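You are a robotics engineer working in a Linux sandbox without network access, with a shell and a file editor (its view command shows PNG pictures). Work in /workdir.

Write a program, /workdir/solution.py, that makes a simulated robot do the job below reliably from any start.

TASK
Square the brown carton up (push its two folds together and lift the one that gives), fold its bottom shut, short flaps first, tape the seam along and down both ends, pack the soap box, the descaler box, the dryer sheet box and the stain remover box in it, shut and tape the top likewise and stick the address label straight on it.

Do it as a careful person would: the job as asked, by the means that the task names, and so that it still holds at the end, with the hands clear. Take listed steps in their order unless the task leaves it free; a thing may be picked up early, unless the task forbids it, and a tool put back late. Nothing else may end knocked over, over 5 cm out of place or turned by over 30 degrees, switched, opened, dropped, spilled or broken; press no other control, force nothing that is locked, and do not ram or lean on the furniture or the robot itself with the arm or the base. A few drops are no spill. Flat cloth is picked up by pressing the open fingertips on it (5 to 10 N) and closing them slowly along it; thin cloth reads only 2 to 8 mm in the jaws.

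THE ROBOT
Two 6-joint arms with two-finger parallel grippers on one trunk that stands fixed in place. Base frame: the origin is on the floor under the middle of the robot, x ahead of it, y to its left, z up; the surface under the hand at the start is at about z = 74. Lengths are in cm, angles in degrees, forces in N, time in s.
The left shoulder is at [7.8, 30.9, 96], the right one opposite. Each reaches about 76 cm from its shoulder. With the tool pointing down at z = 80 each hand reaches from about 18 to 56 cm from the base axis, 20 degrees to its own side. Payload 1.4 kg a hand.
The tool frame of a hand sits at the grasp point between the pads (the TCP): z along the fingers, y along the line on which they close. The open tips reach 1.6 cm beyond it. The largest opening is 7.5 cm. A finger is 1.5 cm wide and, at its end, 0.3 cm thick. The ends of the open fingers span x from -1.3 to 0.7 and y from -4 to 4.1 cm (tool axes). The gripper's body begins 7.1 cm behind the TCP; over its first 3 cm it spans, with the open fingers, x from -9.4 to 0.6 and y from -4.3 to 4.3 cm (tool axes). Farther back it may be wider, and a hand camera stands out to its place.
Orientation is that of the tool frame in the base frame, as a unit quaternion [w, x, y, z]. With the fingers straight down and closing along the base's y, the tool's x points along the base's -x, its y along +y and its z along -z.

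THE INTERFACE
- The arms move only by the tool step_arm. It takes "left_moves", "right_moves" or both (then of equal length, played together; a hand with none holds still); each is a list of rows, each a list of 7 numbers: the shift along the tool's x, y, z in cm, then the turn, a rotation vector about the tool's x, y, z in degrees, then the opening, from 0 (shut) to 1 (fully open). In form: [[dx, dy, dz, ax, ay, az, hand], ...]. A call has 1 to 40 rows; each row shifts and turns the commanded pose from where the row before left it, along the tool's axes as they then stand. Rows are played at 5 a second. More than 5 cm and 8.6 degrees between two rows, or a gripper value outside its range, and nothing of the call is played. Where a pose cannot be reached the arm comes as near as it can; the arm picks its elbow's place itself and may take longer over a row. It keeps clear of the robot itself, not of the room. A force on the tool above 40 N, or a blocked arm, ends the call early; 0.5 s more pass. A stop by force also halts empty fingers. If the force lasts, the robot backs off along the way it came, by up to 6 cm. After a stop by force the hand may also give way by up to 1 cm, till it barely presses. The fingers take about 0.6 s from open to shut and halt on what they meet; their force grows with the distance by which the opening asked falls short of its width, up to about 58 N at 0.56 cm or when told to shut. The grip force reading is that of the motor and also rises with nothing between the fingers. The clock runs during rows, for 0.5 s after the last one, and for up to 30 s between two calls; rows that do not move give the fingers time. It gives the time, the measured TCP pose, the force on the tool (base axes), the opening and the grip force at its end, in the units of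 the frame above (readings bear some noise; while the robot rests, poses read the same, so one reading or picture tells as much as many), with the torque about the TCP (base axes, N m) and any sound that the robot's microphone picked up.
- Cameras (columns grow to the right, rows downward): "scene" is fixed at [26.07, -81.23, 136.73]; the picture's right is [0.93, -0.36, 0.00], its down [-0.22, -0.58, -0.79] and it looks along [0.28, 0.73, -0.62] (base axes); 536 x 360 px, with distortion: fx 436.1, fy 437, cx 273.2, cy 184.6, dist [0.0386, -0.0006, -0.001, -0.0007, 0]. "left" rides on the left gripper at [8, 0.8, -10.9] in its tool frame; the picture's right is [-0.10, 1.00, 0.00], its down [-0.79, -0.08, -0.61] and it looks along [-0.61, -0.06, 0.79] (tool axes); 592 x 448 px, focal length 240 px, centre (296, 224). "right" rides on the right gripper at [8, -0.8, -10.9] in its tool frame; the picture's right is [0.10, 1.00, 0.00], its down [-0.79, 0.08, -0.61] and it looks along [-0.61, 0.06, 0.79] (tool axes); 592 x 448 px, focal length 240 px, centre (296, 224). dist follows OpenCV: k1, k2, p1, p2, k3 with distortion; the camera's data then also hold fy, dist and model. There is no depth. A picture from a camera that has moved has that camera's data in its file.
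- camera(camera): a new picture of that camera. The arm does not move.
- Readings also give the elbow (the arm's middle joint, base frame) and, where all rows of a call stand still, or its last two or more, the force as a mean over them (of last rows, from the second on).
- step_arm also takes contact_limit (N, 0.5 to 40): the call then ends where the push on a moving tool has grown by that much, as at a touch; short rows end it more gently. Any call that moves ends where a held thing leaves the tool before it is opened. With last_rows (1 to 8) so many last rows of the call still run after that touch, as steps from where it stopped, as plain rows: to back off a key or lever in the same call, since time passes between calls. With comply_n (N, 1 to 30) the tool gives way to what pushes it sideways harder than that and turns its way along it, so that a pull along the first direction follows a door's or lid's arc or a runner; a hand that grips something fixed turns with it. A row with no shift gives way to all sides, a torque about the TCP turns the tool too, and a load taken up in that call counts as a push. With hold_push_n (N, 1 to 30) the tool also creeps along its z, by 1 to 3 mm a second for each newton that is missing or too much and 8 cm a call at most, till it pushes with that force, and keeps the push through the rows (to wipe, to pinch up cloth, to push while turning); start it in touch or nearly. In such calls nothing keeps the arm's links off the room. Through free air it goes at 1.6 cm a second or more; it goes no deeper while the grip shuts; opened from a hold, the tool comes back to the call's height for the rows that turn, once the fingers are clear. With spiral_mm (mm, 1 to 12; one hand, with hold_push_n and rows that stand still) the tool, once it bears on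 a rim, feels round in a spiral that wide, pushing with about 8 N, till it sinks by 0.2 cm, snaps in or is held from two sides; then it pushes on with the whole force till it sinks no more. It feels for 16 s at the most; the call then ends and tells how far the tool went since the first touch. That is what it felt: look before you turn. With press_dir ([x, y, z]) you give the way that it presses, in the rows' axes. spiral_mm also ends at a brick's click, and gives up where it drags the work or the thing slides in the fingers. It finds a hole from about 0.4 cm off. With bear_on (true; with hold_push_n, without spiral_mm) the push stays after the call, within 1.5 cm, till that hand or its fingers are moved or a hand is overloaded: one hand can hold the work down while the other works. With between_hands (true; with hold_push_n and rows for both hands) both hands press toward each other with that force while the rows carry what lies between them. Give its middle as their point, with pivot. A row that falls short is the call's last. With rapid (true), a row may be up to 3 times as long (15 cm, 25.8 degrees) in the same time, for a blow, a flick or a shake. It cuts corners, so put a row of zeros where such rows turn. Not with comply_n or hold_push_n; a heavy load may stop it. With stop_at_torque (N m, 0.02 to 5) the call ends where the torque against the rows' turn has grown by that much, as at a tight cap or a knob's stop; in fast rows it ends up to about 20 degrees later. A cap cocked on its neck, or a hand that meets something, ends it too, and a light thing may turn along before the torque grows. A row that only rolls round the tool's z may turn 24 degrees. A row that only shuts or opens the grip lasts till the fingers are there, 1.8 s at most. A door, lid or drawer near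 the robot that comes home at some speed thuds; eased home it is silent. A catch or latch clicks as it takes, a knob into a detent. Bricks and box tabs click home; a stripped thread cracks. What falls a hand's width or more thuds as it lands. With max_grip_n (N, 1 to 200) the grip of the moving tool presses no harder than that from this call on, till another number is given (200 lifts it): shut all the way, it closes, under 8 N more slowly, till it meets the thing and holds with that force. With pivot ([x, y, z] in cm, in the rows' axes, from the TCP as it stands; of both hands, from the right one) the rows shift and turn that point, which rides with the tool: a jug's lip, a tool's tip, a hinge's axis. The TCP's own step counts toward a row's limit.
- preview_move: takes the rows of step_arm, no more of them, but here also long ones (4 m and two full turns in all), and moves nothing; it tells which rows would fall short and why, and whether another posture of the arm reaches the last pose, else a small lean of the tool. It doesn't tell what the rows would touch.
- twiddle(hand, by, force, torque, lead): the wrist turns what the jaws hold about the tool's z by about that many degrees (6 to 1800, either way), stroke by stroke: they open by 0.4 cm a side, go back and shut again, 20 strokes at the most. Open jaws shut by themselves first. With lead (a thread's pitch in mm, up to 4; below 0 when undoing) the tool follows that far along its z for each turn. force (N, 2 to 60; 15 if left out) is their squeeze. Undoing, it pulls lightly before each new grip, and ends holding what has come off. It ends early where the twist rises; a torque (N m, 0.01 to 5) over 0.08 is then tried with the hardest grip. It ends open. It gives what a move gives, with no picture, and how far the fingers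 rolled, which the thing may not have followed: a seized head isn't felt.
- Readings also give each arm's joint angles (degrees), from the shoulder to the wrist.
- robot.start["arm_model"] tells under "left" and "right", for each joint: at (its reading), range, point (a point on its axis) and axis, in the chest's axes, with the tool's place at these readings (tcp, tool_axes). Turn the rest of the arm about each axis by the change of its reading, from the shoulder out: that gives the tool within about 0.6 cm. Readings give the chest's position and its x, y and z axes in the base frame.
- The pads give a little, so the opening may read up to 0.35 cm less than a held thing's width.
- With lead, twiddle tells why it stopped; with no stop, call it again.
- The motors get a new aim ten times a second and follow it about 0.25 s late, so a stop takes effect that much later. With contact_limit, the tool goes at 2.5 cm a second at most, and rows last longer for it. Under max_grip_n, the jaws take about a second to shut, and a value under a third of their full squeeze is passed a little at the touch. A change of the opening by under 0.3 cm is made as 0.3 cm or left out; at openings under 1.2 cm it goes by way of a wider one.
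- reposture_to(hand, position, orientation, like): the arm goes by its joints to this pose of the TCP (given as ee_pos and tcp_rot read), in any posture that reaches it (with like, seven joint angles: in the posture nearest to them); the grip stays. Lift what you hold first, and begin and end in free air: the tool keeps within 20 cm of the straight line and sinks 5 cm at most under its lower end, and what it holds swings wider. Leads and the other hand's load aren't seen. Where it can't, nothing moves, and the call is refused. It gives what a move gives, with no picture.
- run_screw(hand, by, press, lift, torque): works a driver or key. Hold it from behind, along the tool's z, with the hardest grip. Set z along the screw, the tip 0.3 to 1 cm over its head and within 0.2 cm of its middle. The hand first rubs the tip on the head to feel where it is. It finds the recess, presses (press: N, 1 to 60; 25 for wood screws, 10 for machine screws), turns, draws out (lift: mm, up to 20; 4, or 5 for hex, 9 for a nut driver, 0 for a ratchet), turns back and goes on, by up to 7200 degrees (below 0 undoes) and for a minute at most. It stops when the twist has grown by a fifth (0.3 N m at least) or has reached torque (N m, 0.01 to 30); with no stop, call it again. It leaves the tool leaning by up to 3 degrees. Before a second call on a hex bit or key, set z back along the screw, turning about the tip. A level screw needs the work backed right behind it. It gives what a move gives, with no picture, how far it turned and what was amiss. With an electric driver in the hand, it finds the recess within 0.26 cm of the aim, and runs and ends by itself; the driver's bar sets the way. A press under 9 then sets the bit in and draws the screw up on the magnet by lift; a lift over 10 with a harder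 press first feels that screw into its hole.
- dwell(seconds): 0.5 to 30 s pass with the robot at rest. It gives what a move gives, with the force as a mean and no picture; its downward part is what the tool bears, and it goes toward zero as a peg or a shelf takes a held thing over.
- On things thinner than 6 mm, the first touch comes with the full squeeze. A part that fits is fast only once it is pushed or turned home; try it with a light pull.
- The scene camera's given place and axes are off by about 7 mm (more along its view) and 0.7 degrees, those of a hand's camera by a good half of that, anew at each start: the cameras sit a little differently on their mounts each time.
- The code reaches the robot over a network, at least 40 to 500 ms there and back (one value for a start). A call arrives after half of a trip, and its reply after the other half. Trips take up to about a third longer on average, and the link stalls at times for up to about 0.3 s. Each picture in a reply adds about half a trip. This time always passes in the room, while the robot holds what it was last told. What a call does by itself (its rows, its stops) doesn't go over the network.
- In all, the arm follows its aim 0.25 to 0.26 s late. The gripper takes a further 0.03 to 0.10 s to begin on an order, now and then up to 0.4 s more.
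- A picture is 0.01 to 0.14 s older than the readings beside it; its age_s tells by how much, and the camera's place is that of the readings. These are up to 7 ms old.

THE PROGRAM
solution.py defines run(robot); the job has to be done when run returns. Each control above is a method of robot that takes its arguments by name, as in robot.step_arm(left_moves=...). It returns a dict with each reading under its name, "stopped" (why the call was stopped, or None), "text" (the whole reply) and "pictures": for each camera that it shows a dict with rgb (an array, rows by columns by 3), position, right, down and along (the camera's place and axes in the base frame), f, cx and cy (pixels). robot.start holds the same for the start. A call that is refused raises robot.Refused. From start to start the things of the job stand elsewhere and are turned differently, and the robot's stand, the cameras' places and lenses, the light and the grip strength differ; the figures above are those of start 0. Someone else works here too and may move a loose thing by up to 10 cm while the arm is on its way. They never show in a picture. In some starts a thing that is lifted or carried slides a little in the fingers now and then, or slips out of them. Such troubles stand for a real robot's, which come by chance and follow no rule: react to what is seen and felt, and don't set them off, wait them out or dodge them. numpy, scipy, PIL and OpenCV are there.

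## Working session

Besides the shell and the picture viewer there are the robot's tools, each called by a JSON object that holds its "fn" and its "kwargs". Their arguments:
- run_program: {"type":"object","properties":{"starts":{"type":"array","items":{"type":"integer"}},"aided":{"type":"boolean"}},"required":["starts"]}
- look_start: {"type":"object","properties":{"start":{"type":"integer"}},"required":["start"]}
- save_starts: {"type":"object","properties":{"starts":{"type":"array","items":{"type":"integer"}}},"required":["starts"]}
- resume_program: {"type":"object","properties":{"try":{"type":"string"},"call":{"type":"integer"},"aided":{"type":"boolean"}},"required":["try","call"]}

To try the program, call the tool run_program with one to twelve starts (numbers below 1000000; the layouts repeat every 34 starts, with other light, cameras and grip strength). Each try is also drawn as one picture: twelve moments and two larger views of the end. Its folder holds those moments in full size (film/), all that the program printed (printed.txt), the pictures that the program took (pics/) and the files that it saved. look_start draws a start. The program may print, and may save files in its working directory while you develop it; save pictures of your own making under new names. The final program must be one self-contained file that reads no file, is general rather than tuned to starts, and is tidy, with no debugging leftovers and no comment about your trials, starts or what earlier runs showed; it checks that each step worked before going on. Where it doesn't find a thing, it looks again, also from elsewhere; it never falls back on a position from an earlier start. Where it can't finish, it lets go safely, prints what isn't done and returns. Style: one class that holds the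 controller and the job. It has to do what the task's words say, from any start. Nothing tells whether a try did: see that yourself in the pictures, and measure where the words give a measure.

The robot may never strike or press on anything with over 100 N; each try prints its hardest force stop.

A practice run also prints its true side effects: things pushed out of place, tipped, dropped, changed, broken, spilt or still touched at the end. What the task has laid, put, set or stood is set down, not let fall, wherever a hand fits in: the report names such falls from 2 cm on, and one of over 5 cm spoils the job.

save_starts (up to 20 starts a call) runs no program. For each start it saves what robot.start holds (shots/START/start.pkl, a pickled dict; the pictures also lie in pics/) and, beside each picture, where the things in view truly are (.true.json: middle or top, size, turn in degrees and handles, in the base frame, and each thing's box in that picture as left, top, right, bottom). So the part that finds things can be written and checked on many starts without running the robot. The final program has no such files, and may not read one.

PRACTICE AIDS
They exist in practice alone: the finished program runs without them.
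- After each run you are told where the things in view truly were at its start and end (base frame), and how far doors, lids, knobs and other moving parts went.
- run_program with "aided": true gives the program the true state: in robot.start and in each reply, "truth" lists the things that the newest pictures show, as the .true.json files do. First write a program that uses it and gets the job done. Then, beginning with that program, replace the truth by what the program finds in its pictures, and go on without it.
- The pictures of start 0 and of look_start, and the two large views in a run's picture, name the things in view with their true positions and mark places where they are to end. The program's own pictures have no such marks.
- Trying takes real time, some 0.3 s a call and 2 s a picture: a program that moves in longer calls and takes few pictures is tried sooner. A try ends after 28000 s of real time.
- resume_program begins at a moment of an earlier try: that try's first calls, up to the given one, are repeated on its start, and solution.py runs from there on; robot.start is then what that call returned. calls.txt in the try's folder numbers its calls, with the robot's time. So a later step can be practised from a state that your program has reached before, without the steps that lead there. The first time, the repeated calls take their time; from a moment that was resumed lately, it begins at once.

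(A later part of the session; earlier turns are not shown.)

```bash
cd /workdir; cat src/e_job.py
```

```text
    # ------------------------------------------------------------------ the carton's state

    def choose_spot(self):
        """Where the carton is worked on: in reach of both hands, on the table and clear of the gun."""
        self.spot = (np.clip(self.table_edge + 12, 41, 45), np.clip(self.gun[1] + 19.5, -21, -16))
        self.lying_spot = (np.clip(self.table_edge + 21, 43.5, 46), -16)
        self.folding_spot = (max(self.table_edge + 9.2, 39), max(self.table_edge - 43, -13), FOLD_YAW)

    def set_carton(self, centre=None, axes=None, skew=None, upper=None, lower=None):
        """Note the carton's pose, its skew from square and the flap angles at its two ends."""
        for name, value in (('centre', centre), ('axes', axes), ('skew', skew), ('upper', upper), ('lower', lower)):
            if value is not None:
                setattr(self, name, value)
        high, low = (HALF_HIGH + 0.3 + FLAP * max(0, cos(min(flaps))) for flaps in (self.upper, self.lower))
        half = vec(HALF_LONG + 0.2 + HALF_SHORT * abs(sin(self.skew)), HALF_SHORT * cos(self.skew) + 0.3, (high + low) / 2)
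        self.obstacles['carton'] = (self.centre + self.axes[:, 2] * (high - low) / 2, self.axes, half)

    def at(self, u, v, w):
        """A point of the carton, measured from the middle between the upper short flaps' hinges."""
        return self.centre + self.axes @ vec(u + v * sin(self.skew), v * cos(self.skew), w + SHORT_HINGE)

    def choose(self, hand, options, poses, ignore=(), room=1.5):
        """Of the (cost, option) pairs, the best one whose poses (tip, axes, opening) are in reach and clear."""
        best, best_cost = None, np.inf
        for cost, option in sorted(options, key=lambda pair: pair[0]):
            trouble = 0
            for p, axes, opening in poses(option):
                q, margin = self.posture(hand, p, axes)
                gap = self.clearance(hand, q, opening, ignore) if margin > 2 else -np.inf
                trouble = max(trouble, 0.015 * max(0, 18 - margin)**2 + 3 * max(0, room - gap)**2)
                if cost + trouble >= best_cost:
                    break
            else:
                best, best_cost = option, cost + trouble
        self.chosen_cost = best_cost
        return best

    def need(self, hand, *choice, **how):
        option = self.choose(hand, *choice, **how)
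        if option is None:
            raise RuntimeError(f'the place is out of the {hand} hand\'s reach')
        return option

    # ------------------------------------------------------------------ squaring up

    def square_up(self):
        for spread in (1.45, 1.0, 1.9, 0.6, 1.45, 2.3):
            if self.open_tube(spread):
                return
            self.find_flat_carton()
        raise RuntimeError('the folds did not give')

    def open_tube(self, spread):
        """Push the folds together, lift the right one and bend the creases past square."""
        frame, left_fold = self.fold_frame()

        def place(x, y, z):
            return left_fold + frame @ vec(x, y, z)

        options = [(0.1 * abs(x) + 0.04 * abs(tilt - 35) + 0.05 * abs(ahead), (x, rot(X, -tilt) @ down(0, ahead)))
                   for x in (0, -1.5, 1.5, -3, 3) for tilt in (35, 28, 42) for ahead in (0, 10, -10)]
        x, left_tool = self.need(LEFT, options, lambda o: [(place(o[0], y, 0.3), frame @ o[1], 0) for y in (0, 1.5)], ('carton', 'table', 'arm'))
        options = [(0.1 * ahead + 0.3 * (25 - tilt), rot(X, tilt) @ down(0, ahead)) for tilt in (25, 20, 15) for ahead in (0, 8, 16, 24, 32)]
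        right_tool = self.need(RIGHT, options, lambda tool: [(place(x / 2, y, z), frame @ tool, 0.2) for y, z in ((-38, 6), (-37, 1), (-24, 16))],
                               ('carton', 'table', 'arm'), 0.5)
        corner = TIP + (spread / 2 + 0.3) * Y
        seam = (spread + 0.6) * right_tool[2, 1]

        def left(y, force):
            return pushing(LEFT, place(x, y, 0.2), frame @ left_tool, frame @ force)

        def right(y, z, force):
            p, axes = pushing(RIGHT, place(x / 2, y, z), frame @ right_tool, frame @ force, point=corner)
            return p + axes @ (TIP - corner), axes

        self.travel(RIGHT, place(x / 2, -37.7, 6), frame @ right_tool, spread / 7.5, corner)
        self.travel(LEFT, place(x, 1.5, 6), frame @ left_tool, 0)
        planned = left_fold
        if not self.glance(LEFT, RIGHT):
            return False
        self.set_carton(skew=FLAT_SKEW)
        frame, left_fold = self.fold_frame()
        if norm(left_fold - planned) > 3:
            return False
        self.move([left(1.5, Z), left(1.5, -6 * Z)], [right(-37.7, seam + 1, ZERO), right(-37.7, seam, -6 * Z)], step=1, wait=1)
        self.feel_table(LEFT)
        self.feel_table(RIGHT)
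        self.move([left(0, -2 * Y - 5 * Z), left(0, -10 * Y - 4 * Z)],
                  [right(-35.8, seam, 2 * Y - 4 * Z), right(-35.4, seam, 10 * Y - 3 * Z)], step=0.6, wait=2)
        start, contact = frame.T @ (self.tip(LEFT) - left_fold), frame.T @ (self.tip(RIGHT, corner) - left_fold)

        def arc(angle, force, radius=15):
            p = contact + vec(0, 15 - radius * cos(angle), radius * sin(angle) - 15 * sin(2))
            return p[1], p[2], force * (start - p) * vec(0, 1, 1) / norm(start - p)

        # Each stage: the angles with their forces, and the distance of the tips below which one has slipped.
        for steps, least in (([], 33.3), ([(2, 27)], 32), ([(6, 27), (12, 27)], 31.5), ([(20, 22), (32, 15)], 30.5)):
            moved = not steps or self.move([left(start[1], (2 - force) * Y - 4 * Z) for _, force in steps], [right(*arc(*s)) for s in steps], step=1, wait=2)
            self.trace(f'span {norm(self.tip(RIGHT, corner) - self.tip(LEFT)):.1f}')
            if not moved or norm(self.tip(RIGHT, corner) - self.tip(LEFT)) < least:
                self.leave_folds()
                return False
        steps = [(45, 8), (60, 4), (75, 2), (90, 1), (105, 1), (118, 1)]
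        self.move([left(start[1], -force * Y - 3 * Z) for _, force in steps], [right(*arc(a, f, 14.5)) for a, f in steps], step=1.2, wait=1)
        aside = self.need(LEFT, [(0.1 * back, place(x - back, 14, 12)) for back in (0, 4, 8, 12, 16)],
                          lambda p: [(p, frame @ left_tool, 0)], ('carton', 'arm'))
        self.move(left=[(place(x, 5, 6), frame @ left_tool), (aside, None)])
        self.move(right=[right(*arc(a, 0, 14)[:2], -3 * Z) for a in (126, 134, 140)], step=1, wait=10)
        self.move(right=[right(*arc(a, 0, 14.8)) for a in range(130, 49, -10)], step=1.5)
        self.set_carton(place(0, -12, HALF_SHORT), skew=12)
        self.move(right=(self.tip(RIGHT) + frame @ vec(0, -4, 2), None))
        self.see_carton(skews=(0, -12, 12, 24))
        return True

    def fold_frame(self):
        """Axes of the flat carton, y towards its left fold, and the middle of that fold."""
        frame = rot(Z, heading(self.axes[:, 0]) - 90)
        return frame, vec(*self.centre[:2], TABLE) + sum(CREASES) * frame[:, 1]

    def leave_folds(self):
        outward = self.axes[:, 0]
        self.move(*[[(self.tip(hand) + side * outward + rise * Z, self.pose(hand)[1]) for rise in (0, 8)]
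                    for hand, side in ((LEFT, 1), (RIGHT, -1))], step=1.5)

    def bring_to_work_spot(self):
        """Slide the lying tube, held low between the fingertips, to the free part of the table."""
        yaw, foot = heading(self.axes[:, 0]), HALF_SHORT * sin(self.skew)
        start, goal = vec(*self.centre[:2], TABLE + 1.6) + self.axes[:, 0] * foot, vec(*self.lying_spot, TABLE + 1.6)
        if norm(goal - start) > 2.5 or abs(yaw - FOLD_YAW) > 5:
            self.carry([(start + (goal - start) * t, yaw + (FOLD_YAW - yaw) * t, 0, 5) for t in (0, 0.33, 0.67, 1)], self.skew)
            self.set_carton(vec(goal[0], goal[1] - foot, self.centre[2]), rot(Z, FOLD_YAW) @ rot(X, -90))
            self.see_carton()

    def stand_up(self):
        """Lift the lying tube by its upper bottom flap and stand it on its other end."""
        frame = rot(Z, heading(self.axes[:, 0]) - 90)
        reach = HALF_HIGH + FLAP
        pivot = vec(*self.centre[:2], TABLE) + frame @ vec(reach, -1, 0)
        edge = vec(-2 * reach, 0, 2 * HALF_SHORT * cos(self.skew) - 0.2)

        def tool(pitch):
            return frame @ rot(Y, pitch - 90) @ down(90, 33)

        def scoop(pitch):
            opening = 1 - pitch / 50
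            return (pivot + frame @ (rot(Y, pitch) @ edge + rot(Y, 45) @ vec(3.7, 0, 3.75 * opening)), tool(45), opening)

        first = scoop(0)[0] - 1.2 * Z
        self.travel(RIGHT, first + vec(-8, -1.5, 3.5), tool(45), 1)
        self.reach(RIGHT, (first + vec(-5.5, -1, 2.5),), (first,))
        self.move(right=[scoop(pitch) for pitch in range(5, 46, 5)], step=2, wait=1)
        self.grip(RIGHT, 0)
        if not 0.15 < self.gap(RIGHT) < 0.6:
            raise RuntimeError('the flap was missed')
        held = scoop(45)[0]
        self.set_carton(vec(self.folding_spot[0], -13, TABLE + reach), rot(Z, FOLD_YAW))
        end = self.at(CREASES[1] * sin(self.skew) - 1, -7.5, 4)
        self.move(right=[(held + vec(-3, 0, 2), tool(53)), (end + vec(-2, 0, 3.5), tool(75)),
                         (end + 1.2 * Z, self.axes @ rot(X, -4) @ down(0, 33))], step=1.5, turn=4, wait=1)
        self.move(right=(end, None), step=1, wait=1)
        self.leave_far_flap()
        self.see_carton()

    # ------------------------------------------------------------------ folding

    def fold(self, hand, hinge, inward, tool, end, hold, force=2.5, ease=11, angle=0):
        """Push a flap over with the fingertips, following it round, while the other hand holds the carton.

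        tool(angle) gives the hand's axes and its place along the hinge, hold(angle) the other hand's
        place, axes and moment. Easing off now and then lets a flap that rubs square the tube.
        Returns the angle reached.
        """
        other, along, radius, pad = OTHER[hand], np.cross(Z, inward), 5.9, 0.5
        eased = stalls = radial_fix = side_fix = 0
        hold_fix = ZERO

        def ray(a):
            return inward * sin(a) + Z * cos(a)

        def aim(a, push):
            p = hinge + ray(a) * radius - ray(a + 90) * pad + along * side
            goal, r = pushing(hand, p, axes, push, max_lag=12)
            return p, (goal + ray(a) * radial_fix + along * side_fix, r, 0)

        while angle < end - 4:
            target = min(end, angle + (10 if angle < 30 else 18))
            axes, side = tool(target)
            push = force * ray((angle + target) / 2 + 90)
            p, goal = aim(target, push)
            held, held_axes, moment = hold(target)
            reaction = -push * vec(1, 1, 0)
            p_other, r_other = pushing(other, held, held_axes, reaction - 2 * Z * (angle > 30), np.cross(p - held, reaction) + moment)
            ways = {hand: goal, other: (p_other + hold_fix, r_other, 0)}
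            if not self.move(**ways, step=1.2, turn=5, wait=1):
                force -= 3
            drift = (self.tip(other) - held) * vec(1, 1, 0)
            hold_fix = hold_fix - 0.6 * drift
            d = self.tip(hand) - hinge - drift
            found_radius = np.sqrt(max(1, (d @ inward)**2 + d[2]**2 - pad**2))
            found = heading((d[2], d @ inward)) + heading((found_radius, pad))
            force = np.clip(force + 2 * np.radians(target - found) * radius, 0, 12 if found < 55 else 16)
            radial_fix = np.clip(radial_fix + 0.6 * (radius - found_radius), -1.5, 1.5)
            side_fix += 0.5 * (side - d @ along)
            self.trace(f'fold t{target:.0f} a{found:.0f} r{found_radius:.1f} f{force:.1f}')
            stalls = stalls + 1 if found < angle + 3 else 0
            angle = max(found, 0)
            if found_radius < 3.6:
                return 0
            if stalls >= (5 if angle < end - 12 else 2):
                break
            if force > ease and angle > max(30, eased + 8):
                eased, force = angle, force - 2
                self.move(**{**ways, hand: aim(angle, 2 * inward)[1]}, step=2, wait=2)
        return angle

    def far_flap_grip(self, angle, u=7.3):
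        """Where the left hand pinches the far flap, near its left end."""
        flap = self.axes @ rot(X, -angle)
        return self.at(0, -7.5, 0.35) + flap @ vec(u, -0.15, 4), flap @ down(180, 75)

    def far_flap_angle(self):
        normal = self.axes.T @ self.pose(LEFT)[1][:, 1]
        return wrap(-heading(normal[1:]), 180)

    def pinch_far_flap(self):
        """Take the far flap with the right hand and bring the carton to where its flaps are folded."""
        for attempt in range(3):
            p, axes = self.at(-5, -7.5, 3.3), self.axes @ down(0, 33)
            self.travel(RIGHT, p - 7 * axes[:, 2], self.axes @ rot(X, -18) @ down(0, 33), 0.7)
            self.reach(RIGHT, (p, axes))
            self.grip(RIGHT, 0, max_grip_n=200)
            if 0.15 < self.gap(RIGHT) < 0.6:
                break
            self.leave_far_flap()
            self.see_carton()
        else:
            raise RuntimeError('the far flap was missed')
        x, y, yaw = self.folding_spot
        self.set_carton(vec(x, y, self.centre[2]) + rot(Z, yaw) @ X * CREASES[1] * sin(self.skew), rot(Z, yaw))
        # The open tube hangs just clear of the table, so that it is free to square itself.
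        p = self.at(-5, -7.5, 3.3 + 0.3 * (self.lower != SHUT))
        axes = self.axes @ down(0, 33)
        self.reach(RIGHT, (p, axes), step=1, free=X + Y)
        self.move(right=(p - 0.3 * self.axes[:, 1], axes), step=1, wait=1)
        self.see_carton([LEFT])

    def leave_far_flap(self):
        self.grip(RIGHT, 0.6)
        self.move(right=(self.tip(RIGHT) - 7 * self.pose(RIGHT)[1][:, 2], self.axes @ rot(X, -18) @ down(0, 33)))

    def crease_left_flap(self):
        """Pinch the left flap and roll it inwards, which also squares the open tube."""
        skew, hinge = self.skew, self.at(CREASES[0], 0, 0)

        def grip(angle, back=0, tilt=None):
            flap = self.axes @ rot(Z, -skew * max(0, 1 - angle / 25)) @ rot(Y, -angle)
            axes = flap @ down(-90, tilt or outward)
            return hinge + flap @ vec(0.15, 6.5 - (tilt or outward) / 4, 4.7) - back * axes[:, 2], axes

        outward = self.need(RIGHT, [(0.5 * (tilt - 28), tilt) for tilt in (28, 32, 36, 42)],
                            lambda tilt: [(*grip(self.upper[0], 5, tilt), 0.6)], ('carton', 'arm'))
        self.travel(RIGHT, *grip(self.upper[0], 5), 0.6)
        self.reach(RIGHT, grip(self.upper[0]))
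        self.grip(RIGHT, 0, max_grip_n=200)
        if 0.15 < self.gap(RIGHT) < 0.6:
            self.move(right=[pushing(RIGHT, *grip(angle), -2.5 * Z, -self.axes[:, 1] * min(2 * angle, 35))
                             for angle in np.linspace(self.upper[0], 53, 6)[1:]], step=1, turn=3, wait=4)
            self.move(right=grip(26))
            self.set_carton(skew=np.clip(skew, -4, 4), upper=(24, 0, 0, 0))
< truncated lines 271-641 >
...:
                return
        raise RuntimeError('the carton did not turn over')

    # ------------------------------------------------------------------ the boxes

    def set_box(self, name, place, yaw, size=None):
        if size is not None:
            self.sizes[name] = size
        self.obstacles[name] = (vec(*place[:2], TABLE + self.sizes[name][2] / 2), rot(Z, yaw), self.sizes[name] / 2)

    def box_grips(self, packing):
        """Ways to take a box: (cost, (tip's place along the box, tilt, its heading, misalignment, lean across))."""
        if packing:
            return [(0, (-2.3, -23, turn, 0, 0)) for turn in (0, 180)]
        return [(0.03 * abs(tilt - 10) + 0.3 * abs(along) + 0.004 * skew**2 + 0.008 * lean**2, (along, tilt, turn, skew, lean))
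                for along in (0.5, -1.5, 2) for tilt in (10, 25, 40, 53) for turn in (0, 180)
                for skew in (0, 15, -15, 30, -30) for lean in (0, 12, -12, 24, -24)]

    def box_poses(self, name, centre, frame, grip):
        """Tip poses above and at a box, and the box's pose in the hand once the jaws have aligned it."""
        along, tilt, turn, skew, lean = grip
        _, width, height = self.sizes[name]
        held = frame @ rot(Z, turn + skew) @ rot(X, lean)
        axes = held @ down(0, tilt)
        rise = max(1.6, height - 2, 0.6 + 0.03 * tilt) + 0.02 * abs(lean)
        tip = centre + frame @ rot(Z, turn) @ X * along + Z * (rise - height / 2)
        opening = min(1, (width + 2.2 + 0.06 * (abs(skew) + abs(lean))) / 7.5)
        back = Z * 7 if tilt < 30 else Z * 5 - 4 * axes[:, 2]
        return [(tip + back, axes, opening), (tip, axes, opening)], (axes.T @ (centre - tip) * vec(1, 0, 1), axes.T @ held)

    def plan_grasp(self, hand, name, packing=False, pose=None):
        centre, frame = pose or self.obstacles[name][:2]
        return self.choose(hand, self.box_grips(packing), lambda grip: self.box_poses(name, centre, frame, grip)[0][::-1],
                           ignore=(name, 'arm'), room=0.6)

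    def take_box(self, hand, name, packing=False):
        """Grasp and lift a box. Returns its pose in the hand, or None if that did not work."""
        for look in range(3):
            grip = self.plan_grasp(hand, name, packing)
            if grip is None:
                return None
            planned = self.obstacles[name][0]
            p, axes, opening = self.box_poses(name, *self.obstacles[name][:2], grip)[0][0]
            self.travel(hand, *self.need(hand, [(1, (p, axes, opening)), (0, (p + 3 * Z, axes, opening))], lambda pose: [pose], (name, 'arm')))
            self.see_box(hand, name)
            if norm(self.obstacles[name][0] - planned) < 2 and norm(self.tip(hand) - p) < 5:
                break
        grip = self.plan_grasp(hand, name, packing) or grip
        (above, at), (offset, turn) = self.box_poses(name, *self.obstacles[name][:2], grip)
        self.move(**{hand: above})
        self.reach(hand, (at[0] + 0.45 * (above[0] - at[0]),), at)
        self.grip(hand, 0, max_grip_n=BOX_GRIP)
        self.move(**{hand: [(at[0] + 3 * Z, None), (above[0], None)]}, step=2)
        if abs(self.gap(hand) - self.sizes[name][1]) > 0.7:
            if self.reading[hand + '_gripper_force'] > 4 and self.gap(hand) > 1:
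                self.move(**{hand: (at[0], None)}, step=2)
            self.grip(hand, 1)
            self.move(**{hand: above[:2]}, step=2)
            return None
        del self.obstacles[name]
        self.load[hand] = np.array([[*(TIP + offset + turn[:, 0] * side * 2), 3.2] for side in (-1, 1)])
        return offset, turn

    def drop_pose(self, held, centre, frame, opening=0):
        axes = frame @ held[1].T
        return centre - axes @ held[0], axes, opening

    def let_go(self, hand, name, spare):
        self.load[hand] = EMPTY
        self.move(**{hand: (None, None, (self.sizes[name][1] + spare) / 7.5)}, wait=3)

    def move_box(self, hand, name, places):
        """Take a box to the best of the (cost, (x, y, yaw)) places that is free."""
        held = self.take_box(hand, name)
        if held is None:
            return False
        height, opening = TABLE + self.sizes[name][2] / 2 + 0.3, min(1, (self.sizes[name][1] + 2) / 7.5)

        def poses(place):
            return [self.drop_pose(held, vec(*place[:2], height + rise), rot(Z, place[2]), opening) for rise in (0, 7)]

        place = self.choose(hand, [(cost, (x, y, yaw + turn)) for cost, (x, y, yaw) in places for turn in (0, 180)],
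                            poses, ignore=('table', 'arm'), room=1)
        if place is None:
            raise RuntimeError(f'there is no free place for the {name}')
        at, above = poses(place)
        self.travel(hand, *above[:2])
        self.reach(hand, at[:2])
        self.let_go(hand, name, 2)
        self.set_box(name, place, place[2])
        self.move(**{hand: (above[0] + 2 * Z, None)}, step=2)
        return True

    def outline_of(self, name, pose=None):
        """Points round a box's foot."""
        centre, axes = pose or self.obstacles[name][:2]
        return centre + (FOOT * self.sizes[name] / 2) @ axes.T

    def needed_space(self):
        """Blocks of the space in which the carton is squared up, moved and turned."""
        yaw, u = heading(self.axes[:, 0]), self.axes[:, 0]
        start, goal = vec(*self.centre[:2], TABLE) + 7.5 * u, vec(*self.spot, TABLE)
        space = [(start + 13 * u, rot(Z, yaw), vec(4.5, 5, 9))] + [(goal, rot(Z, a), vec(12.5, 10, 9)) for a in (FOLD_YAW, TAPE_YAW)]
        space.append((vec(*self.folding_spot[:2], TABLE), rot(Z, FOLD_YAW), vec(14.5, 10, 9)))
        for t in np.linspace(0, 1, 5):
            middle, frame = start + (vec(*self.lying_spot, TABLE) - start) * t, rot(Z, yaw + (FOLD_YAW - yaw) * t)
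            space += [(middle, frame, vec(11.5, 13.4, 9)), (middle + 13 * frame[:, 0], frame, vec(4.5, 4.5, 9))]
        return space

    def free_places(self, name, xs, ys, yaws, keep_off=()):
        """(cost, place) for the places on the bare table that leave room round the box."""
        places, others = [], [box for other, box in self.obstacles.items() if other != name]
        for place in ((x, y, yaw) for x in xs for y in ys for yaw in yaws if x > self.table_edge + 5):
            foot = self.outline_of(name, (vec(*place[:2], TABLE + 0.5), rot(Z, place[2])))
            room = box_distance(foot, *others).min()
            if room > 1.5 and foot[:, 0].min() > self.table_edge + 1 and (not keep_off or box_distance(foot, *keep_off).min() > 1):
                places.append((0.6 * max(0, 4 - room)**2 + 0.3 * max(0, self.table_edge + 9 - place[0]), place))
        return places

    def grasp_cost(self, hand, name, packing=False, pose=None):
        self.plan_grasp(hand, name, packing, pose)
        return self.chosen_cost

    def clear_space(self):
        """Set aside the boxes that are in the way, or that the standing carton would put out of reach."""
        space, flat = self.needed_space(), self.obstacles['carton']
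        standing = (vec(*self.spot, TABLE + 9), np.eye(3), vec(8, 11, 9))
        for attempt in range(16):
            self.obstacles['carton'] = standing
            waiting = [name for name in BOXES if box_distance(self.outline_of(name), *space).min() < 0
                       or (self.obstacles[name][0][1] < 0 and min(self.grasp_cost(hand, name) for hand in OTHER) > 6)]
            self.obstacles['carton'] = flat
            if not waiting:
                return
            cost, hand, name = min((self.grasp_cost(hand, name) + 4 * (hand == RIGHT), hand, name) for hand in OTHER for name in waiting)
            here = self.obstacles[name][0]
            places = self.free_places(name, range(26, 58, 3), range(-2, 40, 3), range(-60, 61, 30), space)
            self.fetch(hand, name, lambda: self.move_box(hand, name, [(cost + 0.03 * norm(place[:2] - here[:2]), place) for cost, place in places]))
        raise RuntimeError('the boxes could not be set aside')

    def fetch(self, hand, name, action):
        """Do something with a box; if it has left the fingers on the way, find it again."""
        self.park(OTHER[hand])
        try:
            action()
        except RuntimeError:
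            if len(self.load[hand]) == 0 or self.gap(hand) > 3:
                raise
            self.load[hand] = EMPTY
            self.grip(hand, 1)
            self.find_box(name)

    def handover_places(self, name):
        """Places beside the carton from which the right hand can take a box for packing."""
        places = []
        for cost, place in self.free_places(name, range(26, 53, 3), range(-6, 10, 3), (-30, -45, -15, 0, 15)):
            pose = (vec(*place[:2], TABLE + self.sizes[name][2] / 2), rot(Z, place[2]))
            if self.grasp_cost(RIGHT, name, True, pose) < 2.5:
                places.append((cost + self.chosen_cost + 0.05 * abs(place[1]), place))
        return places

    def put_in(self, name, end, side):
        """Lower a box into one quarter of the carton, the hand leaning towards the carton's middle."""
        held = self.take_box(RIGHT, name, packing=True)
        if held is None:
            return
        _, width, height = self.sizes[name]
        along = self.axes @ rot(Z, 90 + 90 * end)

        def pose(u, v, rise, lean):
            frame = along @ rot(X, -lean * side * end)
            corner = self.centre + self.axes @ vec(u * end, v * side, 0)
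            corner[2] = TABLE + FLOOR + rise
            return self.drop_pose(held, corner + frame @ vec(0, -side * end * width / 2, height / 2), frame)[:2]

        edge, lean = (0.2, 2) if side > 0 else (1.4, 20)
        way = [pose(3.2, -width / 2, 18.5, -14 * side), pose(3.2, 0.8 * (side > 0) - width / 2, 8, -3 * side), pose(5.1, edge, 5, lean), pose(5.1, edge, 0.4, lean)]
        self.travel(RIGHT, *way[0])
        self.move(right=way[1:], step=1.2, turn=5, wait=1)
        self.let_go(RIGHT, name, 0.9)
        self.move(right=way[-2::-1], step=1.5, turn=5)
        self.see_carton()

    def pack(self):
        slots = dict(zip(BOXES, [(1, -1), (1, 1), (-1, -1), (-1, 1)]))
        for attempt in range(30):
            waiting = [name for name in BOXES if name in self.obstacles]
            if not waiting:
                return
            ready = [name for name in waiting if self.obstacles[name][0][1] < 12 and self.grasp_cost(RIGHT, name, True) < 4]
            if ready:
                self.fetch(RIGHT, ready[0], lambda: self.put_in(ready[0], *slots[ready[0]]))
                continue
            cost, hand, name = min((self.grasp_cost(hand, name) + 4 * (hand == RIGHT) + 0.5 * waiting.index(name), hand, name)
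                                   for hand in OTHER for name in waiting)
            self.fetch(hand, name, lambda: self.move_box(hand, name, self.handover_places(name)))
        raise RuntimeError('not all boxes could be packed')

    def park(self, hand):
        p, axes = PARKED[hand]
        if norm(self.tip(hand) - p) > 3:
            self.travel(hand, p, axes, 1)

    # ------------------------------------------------------------------ the label

    def set_label(self, x, y, yaw):
        self.label = (vec(x, y, TABLE + LABEL_HEIGHT), yaw)
        self.obstacles['feeder'] = (self.label[0] + rot(Z, yaw) @ FEEDER[0], rot(Z, yaw), FEEDER[1])

    def take_label(self):
        """Pinch the end of the label that stands out of the feeder and peel it off."""
        goal, laid = self.at(LABEL[0] / 2 - 1.6, LABEL_SIDE, LID + 1), self.axes @ rot(Z, 180)
        options = [(0.1 * abs(pitch - 25) + 0.05 * abs(swing), rot(Y, pitch) @ rot(Z, swing) @ down(0, 90, roll))
                   for pitch in (25, 32, 40, 50) for swing in (0, 20, -20, 40, -40) for roll in (90, -90)]

        def on_label(x, z=0):
            return self.label[0] + rot(Z, self.label[1]) @ vec(x + 1.6 - LABEL[0] / 2, 0, z)

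        def poses(tool):
            axes = rot(Z, self.label[1]) @ tool
            return [(on_label(0) - 4 * axes[:, 2], axes, 0.45), (on_label(0), axes, 0.45), (goal, laid @ tool, 0)]

        self.label_tool = self.need(LEFT, options, poses, ignore=('feeder', 'carton', 'arm'))
        for look in range(3):
            before = poses(self.label_tool)[0]
            self.travel(LEFT, *before)
            self.see_label()
            if norm(poses(self.label_tool)[0][0] - self.tip(LEFT)) < 2:
                break
        self.reach(LEFT, *poses(self.label_tool)[:2], step=1)
        self.grip(LEFT, 0, max_grip_n=200)
        self.move(left=[(on_label(x, z), None) for x, z in ((-1, 1), (-4, 3), (-9, 10))], step=1)
        self.load[LEFT] = np.array([[*(TIP + self.label_tool.T @ vec(*p)), 3.8] for p in ((3, 0, -1.5), (6, 0, -4.5))])

    def stick_label(self):
        """Let the label's free end down on the lid, lay the rest and press it on all over."""
        axes, free = self.axes @ rot(Z, 180) @ self.label_tool, LABEL[0] - 1.6

        def held(rise, back=0):
            return self.at(np.sqrt(free**2 - min(rise, 7)**2) - LABEL[0] / 2 + back, LABEL_SIDE, LID + rise), axes

        options = [(0.02 * abs(tilt - 30) + 0.01 * abs(yaw + 30), self.axes @ down(yaw, tilt))
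                   for tilt in (15, 30, 45) for yaw in range(-120, 1, 30)]
        tool = self.choose(RIGHT, options, lambda axes: [(self.at(u, LABEL_SIDE, w), axes, 0) for u, w in ((-13, 6), (5, 1))],
                           ignore=('carton', 'arm'))

        def dab(u, v, opening):
            above = (self.at(u, LABEL_SIDE + v, LID + 1.3), tool, opening)
            return [above, (*pushing(RIGHT, self.at(u, LABEL_SIDE + v, LID + 0.1), tool, -7 * Z), opening)] + [(None, None)] * 2 + [above]

        self.travel(RIGHT, self.at(-13, LABEL_SIDE, 6), tool, 0)
        self.travel(LEFT, *held(11))
        self.load[LEFT] = EMPTY
        self.move(left=[held(rise) for rise in (7, 5.5, 4, 2.5, 1.5)], step=0.8, wait=1)
        self.move(right=[(self.at(-5, LABEL_SIDE, 4), None)] + dab(-4.8, 0, 0) + dab(-3.2, 0, 0) + dab(-1.6, 0, 0)[:-1], step=1)
        self.move(left=(*held(1.6), 0.2), wait=2)
        self.move(left=[held(1.6, 3), held(3, 8)], step=1)
        self.move(left=held(8, 14))
        self.move(right=dab(-1.6, 0, 0)[-1:] + [p for u in np.arange(0, 5, 1.6) for p in dab(u, 0, 0)], step=1.2)
        self.move(right=(self.at(-12, LABEL_SIDE, 10), None))

    def return_gun(self):
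        if abs(self.gun_home[2] - self.gun[2]) > 8 or norm((self.gun_home - self.gun)[:2]) > 2:
            self.slide_gun(self.gun_home)

    def free_hands(self):
        """Put down what the hands hold and take them out of the way."""
        for hand in OTHER:
            if not len(self.load[hand]):
                self.move(**{hand: (self.tip(hand), self.pose(hand)[1], max(0.4, self.command[hand][2]))}, wait=1)
                self.move(**{hand: (self.tip(hand) + (6 * Z - 4 * self.pose(hand)[1][:, 2]) * (self.tip(hand)[2] < 100), None)}, step=2)
        if len(self.load[RIGHT]):
            self.put_gun_down()
```

```bash
cd /workdir; sed -n 268,470p src/e_job.py
```

```text
                             for angle in np.linspace(self.upper[0], 53, 6)[1:]], step=1, turn=3, wait=4)
            self.move(right=grip(26))
            self.set_carton(skew=np.clip(skew, -4, 4), upper=(24, 0, 0, 0))
        self.grip(RIGHT, 0.4)
        self.move(right=grip(self.upper[0], 5.5))
        self.see_carton()

    def fold_left_flap(self):
        """Push the left flap over close to the far wall, which the right hand holds."""
        lever, skew = 1.9, self.skew
        held, g = (*self.aim(RIGHT)[:2], ZERO), self.axes

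        def tool(a):
            return g @ down(200, np.interp(a, (25, 70), (52, 33))), np.interp(a, (58, 90), (7.5 - lever, 3.2))

        self.travel(LEFT, self.at(17, lever - 6, 7), tool(0)[0], 0)
        self.move(left=pushing(LEFT, self.at(11.3, lever - 7.5, 5.9), tool(0)[0], -g[:, 0]), step=1.2, wait=1)
        self.set_carton(self.centre + g @ vec(-sin(skew), 1 - cos(skew), 0) * CREASES[1], skew=0)
        if self.fold(LEFT, self.at(HALF_LONG, 0, 0), -g[:, 0], tool, 125, lambda a: held) > 100:
            self.move(left=[(self.at(7, 1, 3), tool(0)[0]), (self.at(15, 0, 7), None)], right=held[:2])
            self.reach(RIGHT, (held[0] - 0.3 * Z * (self.lower != SHUT), held[1]), step=1)
            self.set_carton(upper=(66, 0, 0, 0))
            return True
        self.move(left=[(self.tip(LEFT) + 3 * g[:, 0] + Z, tool(0)[0]), (self.at(17, -3, 7), None)], right=held[:2])
        self.leave_far_flap()
        self.see_carton(skews=(0, -12, 12, 24))
        return False

    def fold_flaps(self):
        """Fold the short flaps, then crease the long ones over them."""
        for attempt in range(3):
            if self.lower != SHUT or attempt:
                self.crease_left_flap()
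            self.pinch_far_flap()
            if self.fold_left_flap():
                break
        else:
            raise RuntimeError('the left flap stuck')
        self.hand_over_far_flap()
        self.fold_right_flap()
        self.fold_far_flap()

    def hand_over_far_flap(self):
        """The left hand takes the far flap, which frees the right one for the right flap."""
        g, held = self.axes, self.tip(RIGHT)
        self.move(left=(*self.far_flap_grip(0, 15), 0.6))
        self.reach(LEFT, self.far_flap_grip(0, 12.5), self.far_flap_grip(0), step=2)
        self.move(left=(None, None, 0), right=(None, None, 0.5), wait=3, max_grip_n=200)
        self.move(right=[(held + g @ vec(-1, 0, 2.5), g @ down(-15, 30)), (held + g @ vec(-3, 0, 5.5), g @ down(-35, 35)),
                         (self.at(-15, -4, 9), g @ down(-35, 50), 0)])

    def hold_far_flap(self):
        """See to it that the left hand pinches the far flap."""
        for attempt in range(4):
            if 0.15 < self.gap(LEFT) < 0.6:
                return
            self.grip(LEFT, 0.4)
            self.move(left=(self.tip(LEFT) - 7 * self.pose(LEFT)[1][:, 2], None))
            self.see_carton()
            angle = self.upper[2]
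            self.travel(LEFT, *self.far_flap_grip(angle, 15), 0.5)
            self.reach(LEFT, self.far_flap_grip(angle, 12.5), self.far_flap_grip(angle), step=2)
            self.grip(LEFT, 0, max_grip_n=200)
        raise RuntimeError('the far flap was missed')

    def fold_right_flap(self):
        def tool(a):
            return (self.axes @ down(np.interp(a, (40, 80), (-30, -8)), np.interp(a, (25, 70), (50, 36))),
                    np.interp(a, (40, 90), (-3, 0.6)))

        for attempt in range(4):
            self.hold_far_flap()
            held = (self.tip(LEFT), self.aim(LEFT)[1], ZERO)
            self.travel(RIGHT, self.at(-15, -4, 9), self.axes @ down(-35, 50), 0)
            self.glance(LEFT, RIGHT)
            self.reach(RIGHT, (self.at(-11.8, -3, 5.9),))
            hinge = self.at(-HALF_LONG, -1.5, 0) + 1.5 * self.axes[:, 1]
            if self.fold(RIGHT, hinge, self.axes[:, 0], tool, 104, lambda a: held) > 88:
                return
            self.move(left=held[:2], right=[(self.tip(RIGHT) + self.axes @ vec(-3, 0, 4), tool(30)[0]), (self.at(-15, -4, 9), None)], step=2)
        raise RuntimeError('the right flap stuck')

    def roll_far_flap(self, angle):
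        return pushing(LEFT, *self.far_flap_grip(angle), -4 * Z, -42 * self.axes[:, 0])

    def fold_far_flap(self):
        """Tipped a little, the far flap keeps one short flap down while the other is pressed; then it goes over both."""
        tool, u, end = self.axes @ down(-8, 36), self.axes[:, 0], -1
        for attempt in range(5):
            for angle in ((30, 47) if attempt else (20,)):
                self.move(left=self.roll_far_flap(angle), step=1, turn=4, wait=1)
                self.trace(f'tipped {self.far_flap_angle():.0f}')
                if self.far_flap_angle() < angle - 8 or self.gap(LEFT) > 0.5:
                    self.move(left=self.roll_far_flap(20), step=1, turn=4)
                    break
            else:
                if attempt:
                    self.move(right=[(self.at(5 * end, 0.6, 3), tool), (self.at(0, 2, 9), self.axes @ down(-30, 40))], step=2)
                    self.set_carton(upper=(86, 86, 45, 0))
                    return
            self.move(right=[(self.at(5 * end, 0.6, 5.5), tool), (self.at(-5.5 * end, 0.6, 5.5), None)], step=2)
            end = -end
            self.fold(RIGHT, self.at(HALF_LONG * end, 0, 0), -u * end, lambda a: (tool, -0.6 * end), 99,
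                      lambda a: (*self.far_flap_grip(18), -36 * u), force=4, ease=20, angle=54)
        raise RuntimeError('the far flap stuck')

    def turn_for_taping(self):
        """Turn the carton by its far flap, so that each hand has its own side of the seam."""
        self.travel(RIGHT, vec(self.spot[0] - 6, self.spot[1] - 20, 99), down(20, 35), 1)
        start, yaw = self.centre, heading(self.axes[:, 0])
        goal = vec(self.spot[0] + 1, self.spot[1], start[2])
        way = []
        for t in (0.25, 0.5, 0.75, 1):
            self.set_carton(start + (goal - start) * t, rot(Z, yaw + (TAPE_YAW - yaw) * t))
            way.append(pushing(LEFT, *self.far_flap_grip(45), ZERO, -25 * self.axes[:, 0]))
        self.move(left=way, step=1.5, turn=4, wait=2)
        self.see_carton([RIGHT])

    def fold_near_flap(self):
        """Push the near flap flat while the far one gives way to it, and keep it there."""
        def tool(a):
            return self.axes @ down(-58, np.interp(a, (30, 80), (50, 38))), 0

        def giving_way(a):
            angle = np.interp(a, (35, 65), (64, 42))
            return (*self.far_flap_grip(angle), -self.axes[:, 0] * (angle - 35))

        for attempt in range(3):
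            self.hold_far_flap()
            self.travel(RIGHT, self.at(-2.5, 11, 9), tool(0)[0], 0)
            self.move(left=self.roll_far_flap(64), step=1, turn=4)
            self.reach(RIGHT, (self.at(-1.5, 9, 6.5),))
            if self.fold(RIGHT, self.at(-1.5, 7.5, 0.35), -self.axes[:, 1], tool, 90, giving_way, force=4, ease=20) > 74:
                return
            self.move(right=[(self.tip(RIGHT) + self.axes @ vec(0, 3, 3), tool(0)[0]), (self.at(-2.5, 11, 9), None)], step=2)
            self.see_carton([RIGHT], flaps=[(60, 20)])
        raise RuntimeError('the near flap stuck')

    def shut_far_flap(self):
        """The left hand lets go of the far flap and takes over the holding of both long flaps."""
        self.move(left=self.far_flap_grip(37), step=1, turn=4)
        self.grip(LEFT, 0.3)
        self.move(left=[self.far_flap_grip(37, 13), (self.at(15, -3, 7), self.axes @ down(180, 55), 1)])
        self.press_long_flaps(-1.2)
        self.move(right=[(self.tip(RIGHT) + Z, self.pose(RIGHT)[1]), (self.at(-6, 6, 7), None)], step=2)
        self.set_carton(upper=SHUT)

    def press_long_flaps(self, v):
        """Come down on the long flaps with the left hand's jaws across the seam, starting so far to the near side."""
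        across, aside = self.axes @ down(180, 42), ZERO
        self.move(left=(self.at(8, v, 8.5), across, 1))
        self.reach(LEFT, (self.at(HOLD, v, 6.5),))
        for shift, height, opening, force in ((0.8, 4.4, 1, 1), (0.4, 3.4, 1, 4), (0, 2.2, 0.85, 8), (0, 0.9, 0.45, 16)):
            goal = self.at(HOLD, shift * v, height)
            self.move(left=(*pushing(LEFT, goal + aside, across, -force * (Z + 0.2 * self.axes[:, 0]), max_lag=11), opening), step=1, wait=1)
            aside = aside + 0.8 * self.axes[:, 1] * ((goal - self.tip(LEFT)) @ self.axes[:, 1])

    # ------------------------------------------------------------------ taping

    def set_gun(self, x, y, yaw):
        """Note where the gun's roll lies and the heading from its handle to its head."""
        self.gun = vec(x, y, yaw)
        for name, (middle, half) in GUN_PARTS.items():
            self.obstacles[name] = (*self.on_gun(middle), half)

    def on_gun(self, point, axes=np.eye(3), pose=None):
        """A point and axes of the lying gun, in the base frame."""
        x, y, yaw = self.gun if pose is None else pose
        return vec(x, y, TABLE + GUN_HEIGHT) + rot(Z, yaw) @ (point - ROLL), rot(Z, yaw) @ axes

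    def grasp_gun(self, grip):
        for look in range(3):
            p, axes = self.on_gun(*grip)
            self.travel(RIGHT, p - 10 * axes[:, 2], axes, 1)
            self.see_gun()
            p, axes = self.on_gun(*grip)
            if norm(p - 10 * axes[:, 2] - self.tip(RIGHT)) < 3:
                break
        self.reach(RIGHT, (p - 5 * axes[:, 2], axes), (p, None))
        self.grip(RIGHT, 0)
        if not 1.7 < self.gap(RIGHT) < 2.7:
            raise RuntimeError('the tape gun was missed')

    def release_gun(self):
        self.grip(RIGHT, 1)
        self.move(right=(self.tip(RIGHT) - 10 * self.aim(RIGHT)[1][:, 2], None))

    def slide_gun(self, goal):
        """Slide the gun, lying on the table, to this pose."""
        def poses(grip):
            return [(*self.on_gun(*grip, pose), 1) for pose in (self.gun, goal)]

        grip = self.choose(RIGHT, [(0.3 * (4 - x) + 0.08 * abs(tilt - 35), (vec(x, 0, -2 + 0.02 * (tilt - 35)), down(0, tilt)))
                                   for x in (4, 2, 0, -2) for tilt in (35, 25, 45, 55)], poses, ignore=(*GUN_PARTS, 'table', 'arm'))
        if grip is None:
            raise RuntimeError('the tape gun is out of reach')
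        self.grasp_gun(grip)
        way = []
        for pose in np.linspace(self.gun, goal, 4):
            self.set_gun(*pose)
            p, axes = self.on_gun(*grip)
            way.append(pushing(RIGHT, p + 0.2 * Z, axes, 3 * Z, rot(Z, pose[2]) @ Y * -2.5 * (GUN_MASS_CENTRE[0] - grip[0][0])))
        self.move(right=way + [self.on_gun(*grip)], step=1, turn=4, wait=1)
```

```bash
cd /workdir; sed -n 470,645p src/e_job.py
```

```text
        self.move(right=way + [self.on_gun(*grip)], step=1, turn=4, wait=1)
        self.release_gun()

    def gun_rest(self):
        """The nearest pose in which the gun can be taken from the head's side, as it is held for taping."""
        roll, options = self.on_gun(ROLL)[0], []
        for shift in (vec(x, y, 0) for x in (0, -3, -6, -9, -12) for y in (0, -3, 3, 6, 9)):
            if roll[0] + shift[0] > self.table_edge + 9 and box_distance(roll + shift, self.obstacles['carton']) > 8.5:
                options += [(0.15 * norm(shift) + 0.04 * turn + 2 * bool(turn or shift.any()), self.gun + shift + turn * Z)
                            for turn in range(0, 61, 6)]

        def poses(pose):
            p, axes = self.on_gun(*GUN_GRIP, pose)
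            return [(p, axes, 1), (p + 12 * Z, axes, 1)]

        pose = self.choose(RIGHT, options, poses, ignore=(*GUN_PARTS, 'table', 'arm'))
        return self.gun if pose is None else pose

    def gun_aim(self, roller, gun_axes, force=ZERO, borne=1):
        """Aim for the roller of the held gun; the hand bears this share of its weight."""
        axes = gun_axes @ self.held_gun.T
        weight = Z * GUN_WEIGHT * borne
        return pushing(RIGHT, roller, axes, force + weight, np.cross(gun_axes @ (GUN_MASS_CENTRE - ROLLER), weight), self.roller)

    def take_gun(self):
        rest = self.gun_rest()
        if norm(rest - self.gun) > 1:
            self.slide_gun(rest)
        self.grasp_gun(GUN_GRIP)
        self.held_gun = GUN_GRIP[1].T
        self.roller = self.held_gun @ (ROLLER - GUN_GRIP[0]) + TIP
        for name in GUN_PARTS:
            del self.obstacles[name]
        self.load[RIGHT] = np.column_stack([(GUN_BALLS[:, :3] - ROLLER) @ self.held_gun.T + self.roller, GUN_BALLS[:, 3]])
        resting, frame = self.on_gun(ROLLER)
        self.move(right=[self.gun_aim(resting + Z * z, frame) for z in (2, 12)], point=self.roller, step=2)

    def put_gun_down(self):
        resting, frame = self.on_gun(ROLLER)
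        self.travel(RIGHT, *self.gun_aim(resting + 12 * Z, frame), point=self.roller, speed=0.7)
        self.move(right=self.gun_aim(resting + 2 * Z, frame), point=self.roller, step=2)
        self.move(right=[self.gun_aim(resting + 0.5 * Z, frame), self.gun_aim(resting, frame, borne=0)], point=self.roller, step=0.5, wait=2)
        self.load[RIGHT] = EMPTY
        self.set_gun(*self.gun)
        self.release_gun()

    def roll(self, *way):
        """Lead the roller through (u, w, lean, push along u, push down), making good what the tape holds back."""
        for u, w, lean, along, onto in way:
            goal, push = self.at(u, 0, LID + w), self.axes[:, 0] * along - Z * onto
            free = np.eye(3) - np.outer(push, push) / max(push @ push, 1e-9)
            self.drag = free @ self.drag
            for attempt in range(3):
                aim = self.gun_aim(goal + self.drag, working_gun(heading(self.axes[:, 0]), lean), push)
                self.move(right=aim, point=self.roller, step=0.8, wait=1)
                error = free @ (goal - self.tip(RIGHT, self.roller))
                self.drag = np.clip(self.drag + 0.7 * error, -3, 3)
                if norm(error) < 0.6:
                    break

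    def hold_long_flaps(self):
        """See to it that the left hand holds both long flaps shut."""
        for attempt in range(4):
            if norm(self.tip(LEFT) - self.at(HOLD, 0, 0.9)) < 3:
                if self.see_seam():
                    return
                self.move(left=[(self.tip(LEFT) + Z, self.axes @ down(180, 42)), (self.at(8, 0, 9), None, 1)], step=2)
                self.see_carton([LEFT], flaps=[TENT[2:], SHUT[2:]])
            self.travel(LEFT, self.at(8, 0, 10), self.axes @ down(180, 42), 1)
            self.press_long_flaps(0)
        raise RuntimeError('the long flaps did not shut')

    def tape(self):
        """Tape the upper seam, if need be again, until the tape shows all along it and on both ends."""
        for attempt in range(4):
            try:
                self.tape_seam()
            except RuntimeError as trouble:
                self.trace(f'TROUBLE {trouble}')
                self.free_hands()
                self.find_gun()
            shares = self.tape_found(self.see_carton(flaps=[SHUT[2:], TENT[2:]]))
            self.trace(f'tape {vec(*shares)}')
            if min(shares) > 0.7:
                return
        raise RuntimeError('the tape does not cover the seam and both ends')

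    def tape_seam(self):
        """Roll tape up the right end, along the seam and down the left end."""
        self.take_gun()
        wall, self.drag = HALF_LONG + 1.45, ZERO
        self.travel(RIGHT, *self.gun_aim(self.at(-wall - 5, 0, -4), working_gun(heading(self.axes[:, 0]), 10)),
                    point=self.roller, speed=0.7)
        self.hold_long_flaps()
        across = self.axes @ down(180, 42)
        self.roll((-wall - 1, -4.5, 10, 0, 0), (-wall, -4.5, 10, 5.5, 0), (-wall, -3, 14, 5.5, 0), (-wall, -1.5, 18, 5.5, 0), (-wall, -1, 20, 1, 0),
                  (-wall, 2.2, 25, 0, 0), (-9.8, 2.2, 25, 0, 0), (-9.8, 1.3, 25, 0, 4), (-7.5, 1.3, 25, 0, 6), (-5, 1.3, 25, 0, 6))
        self.move(left=[(self.at(HOLD, 0, 1.2), across), (self.at(9.5, 0, 2.4), None), (self.at(17, -2, 3.5), None, 0)], step=2)
        beside = self.axes @ down(132, 60, -60)
        self.travel(LEFT, self.at(7, -5.6, 4), beside)
        self.move(left=[(self.at(7, -5.6, 1.5), None), pushing(LEFT, self.at(7, -5.6, 0.8), beside, -12 * Z, max_lag=11)], step=1, wait=1)
        self.roll((-1, 1.3, 36, 0, 6), (3, 1.3, 44, 0, 6), (7, 1.3, 48, 0, 6), (10, 1.3, 48, 0, 5),
                  (wall + 0.7, 1, 48, 0, 0), (wall + 0.7, -1.2, 48, 0, 0),
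                  (wall, -1.2, 48, -5.5, 0), (wall, -2.5, 48, -5.5, 0), (wall, -3.8, 48, -5.5, 0), (wall, -5, 48, -5.5, 0))
        self.drag = ZERO
        self.roll((wall, -5, 48, -1, 0), (wall + 2, -5, 48, 0, 0), (wall + 10, -4, 42, 0, 0), (wall + 7, 2, 40, 0, 0), (wall - 2, 5, 35, 0, 0))
        self.move(left=[(self.at(7, -5.6, 2.6), beside), (self.at(12, -10, 6), None)])
        self.put_gun_down()

    # ------------------------------------------------------------------ turning over

    def carry(self, way, overhang=0):
        """Take the carton between the fingertips, by its short walls, and lead it through the states
        (middle between the tips, yaw, turn of the hands about that line, squeeze, push down)."""
        sides, tools, fix = {LEFT: 1, RIGHT: -1}, {}, {LEFT: ZERO, RIGHT: ZERO}

        def place(hand, middle, yaw, out=0):
            return middle + rot(Z, yaw) @ X * sides[hand] * (HALF_LONG + 0.7 + out) + Z * max(0, 1.5 * (out - 1.5))

        def hold(hand, tool, middle, yaw, turn, squeeze=0, weight=0, out=0):
            p, axes = place(hand, middle, yaw, out), rot(Z, yaw) @ rot(X, turn) @ tool
            if squeeze:
                p, axes = pushing(hand, p, axes, -rot(Z, yaw) @ X * sides[hand] * squeeze - Z * weight / 2, max_lag=12)
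            return p + fix[hand] * bool(squeeze), axes, 0

        def go(*states, wait=0):
            self.move(**{hand: [hold(hand, tools[hand], *state) for state in states] for hand in sides}, step=1, turn=4, wait=wait)
            middle, yaw = states[-1][:2]
            for hand in sides:
                error = place(hand, middle, yaw) - self.tip(hand)
                fix[hand] = np.clip(fix[hand] + 0.5 * rot(Z, yaw) @ (error @ rot(Z, yaw) * vec(0, 1, 1)), -2, 2)

        first, last = (*way[0][:3], 0, 0), (*way[-1][:3], 0, 0)
        for hand, side in sides.items():
            options = [(0.05 * abs(lean - 42) + 0.03 * abs(ahead) + 0.02 * abs(roll),
                        rot(Y, side * (lean - 0.7 * side * overhang)) @ rot(X, -ahead) @ down(-90, 0, roll))
                       for lean in (42, 34, 50, 58) for ahead in (0, 15, -15, 30, 45, 60) for roll in (0, -25, 25, -50, 50)]
            tests = [(*first, 4), (*last, 4)] + way[::-1]
            tools[hand] = self.choose(hand, options, lambda tool: (hold(hand, tool, *state) for state in tests),
                                      ignore=('carton', 'arm'), room=min(2.5, way[0][0][2] - TABLE - 0.3))
            if tools[hand] is None:
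                raise RuntimeError(f'the {hand} hand cannot reach the side of the carton')
        for hand in sides:
            self.travel(hand, *hold(hand, tools[hand], *first, 4))
        go((*first, 1.5), first, (*first[:3], 2), wait=1)
        for state in way:
            go(state, wait=1)
        go(last, (*last, 1.5), (*last, 4))

    def shift(self, place, yaw, height):
        """Set the carton down at another place and heading, holding it at this height."""
        start, end, start_yaw = vec(*self.centre[:2], TABLE + height), vec(*place, TABLE + height), heading(self.axes[:, 0])
        way = [(start + (end - start) * t + Z * lift, start_yaw + (yaw - start_yaw) * t, 0, 6)
               for t, lift in ((0, 0), (0.05, 0.7), (0.5, 0.7), (1, 0.7), (1, 0))]
        self.carry(way)
        self.set_carton(vec(*place, self.centre[2]), rot(Z, yaw - start_yaw) @ self.axes)
        self.see_carton()

    def turn_over(self):
        """Lift the carton by the rim of its open end, so that it swings round and hangs with that end up."""
        self.shift(self.spot, FOLD_YAW, 11.5)
        rim = 3.9
        for attempt in range(3):
            yaw, start = heading(self.axes[:, 0]), self.centre + self.axes[:, 2] * (rim if self.upper == OPEN else -rim)
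            lowest = CARD + HALF_HIGH + rim
            way = [(start, yaw, -25, 4), (start, yaw, -25, 7)]
            way += [(vec(*(start + (vec(*self.spot, 0) - start) * t)[:2], TABLE + height), yaw + (FOLD_YAW - yaw) * t, 40 * t - 25, 7, push)
                    for t, height, push in ((0.3, 10.5, 0), (0.6, 12.5, 0), (1, 15, 0), (1, 15, 0), (1, 12, 0), (1, lowest + 0.8, 0), (1, lowest, 2))]
            self.carry(way)
            self.set_carton(vec(*self.spot, TABLE + lowest - rim), rot(Z, FOLD_YAW), upper=OPEN, lower=SHUT)
            self.see_how_it_lies()
            if self.upper == OPEN and self.axes[2, 2] > 0.5:
                return
        raise RuntimeError('the carton did not turn over')

    # ------------------------------------------------------------------ the boxes
```

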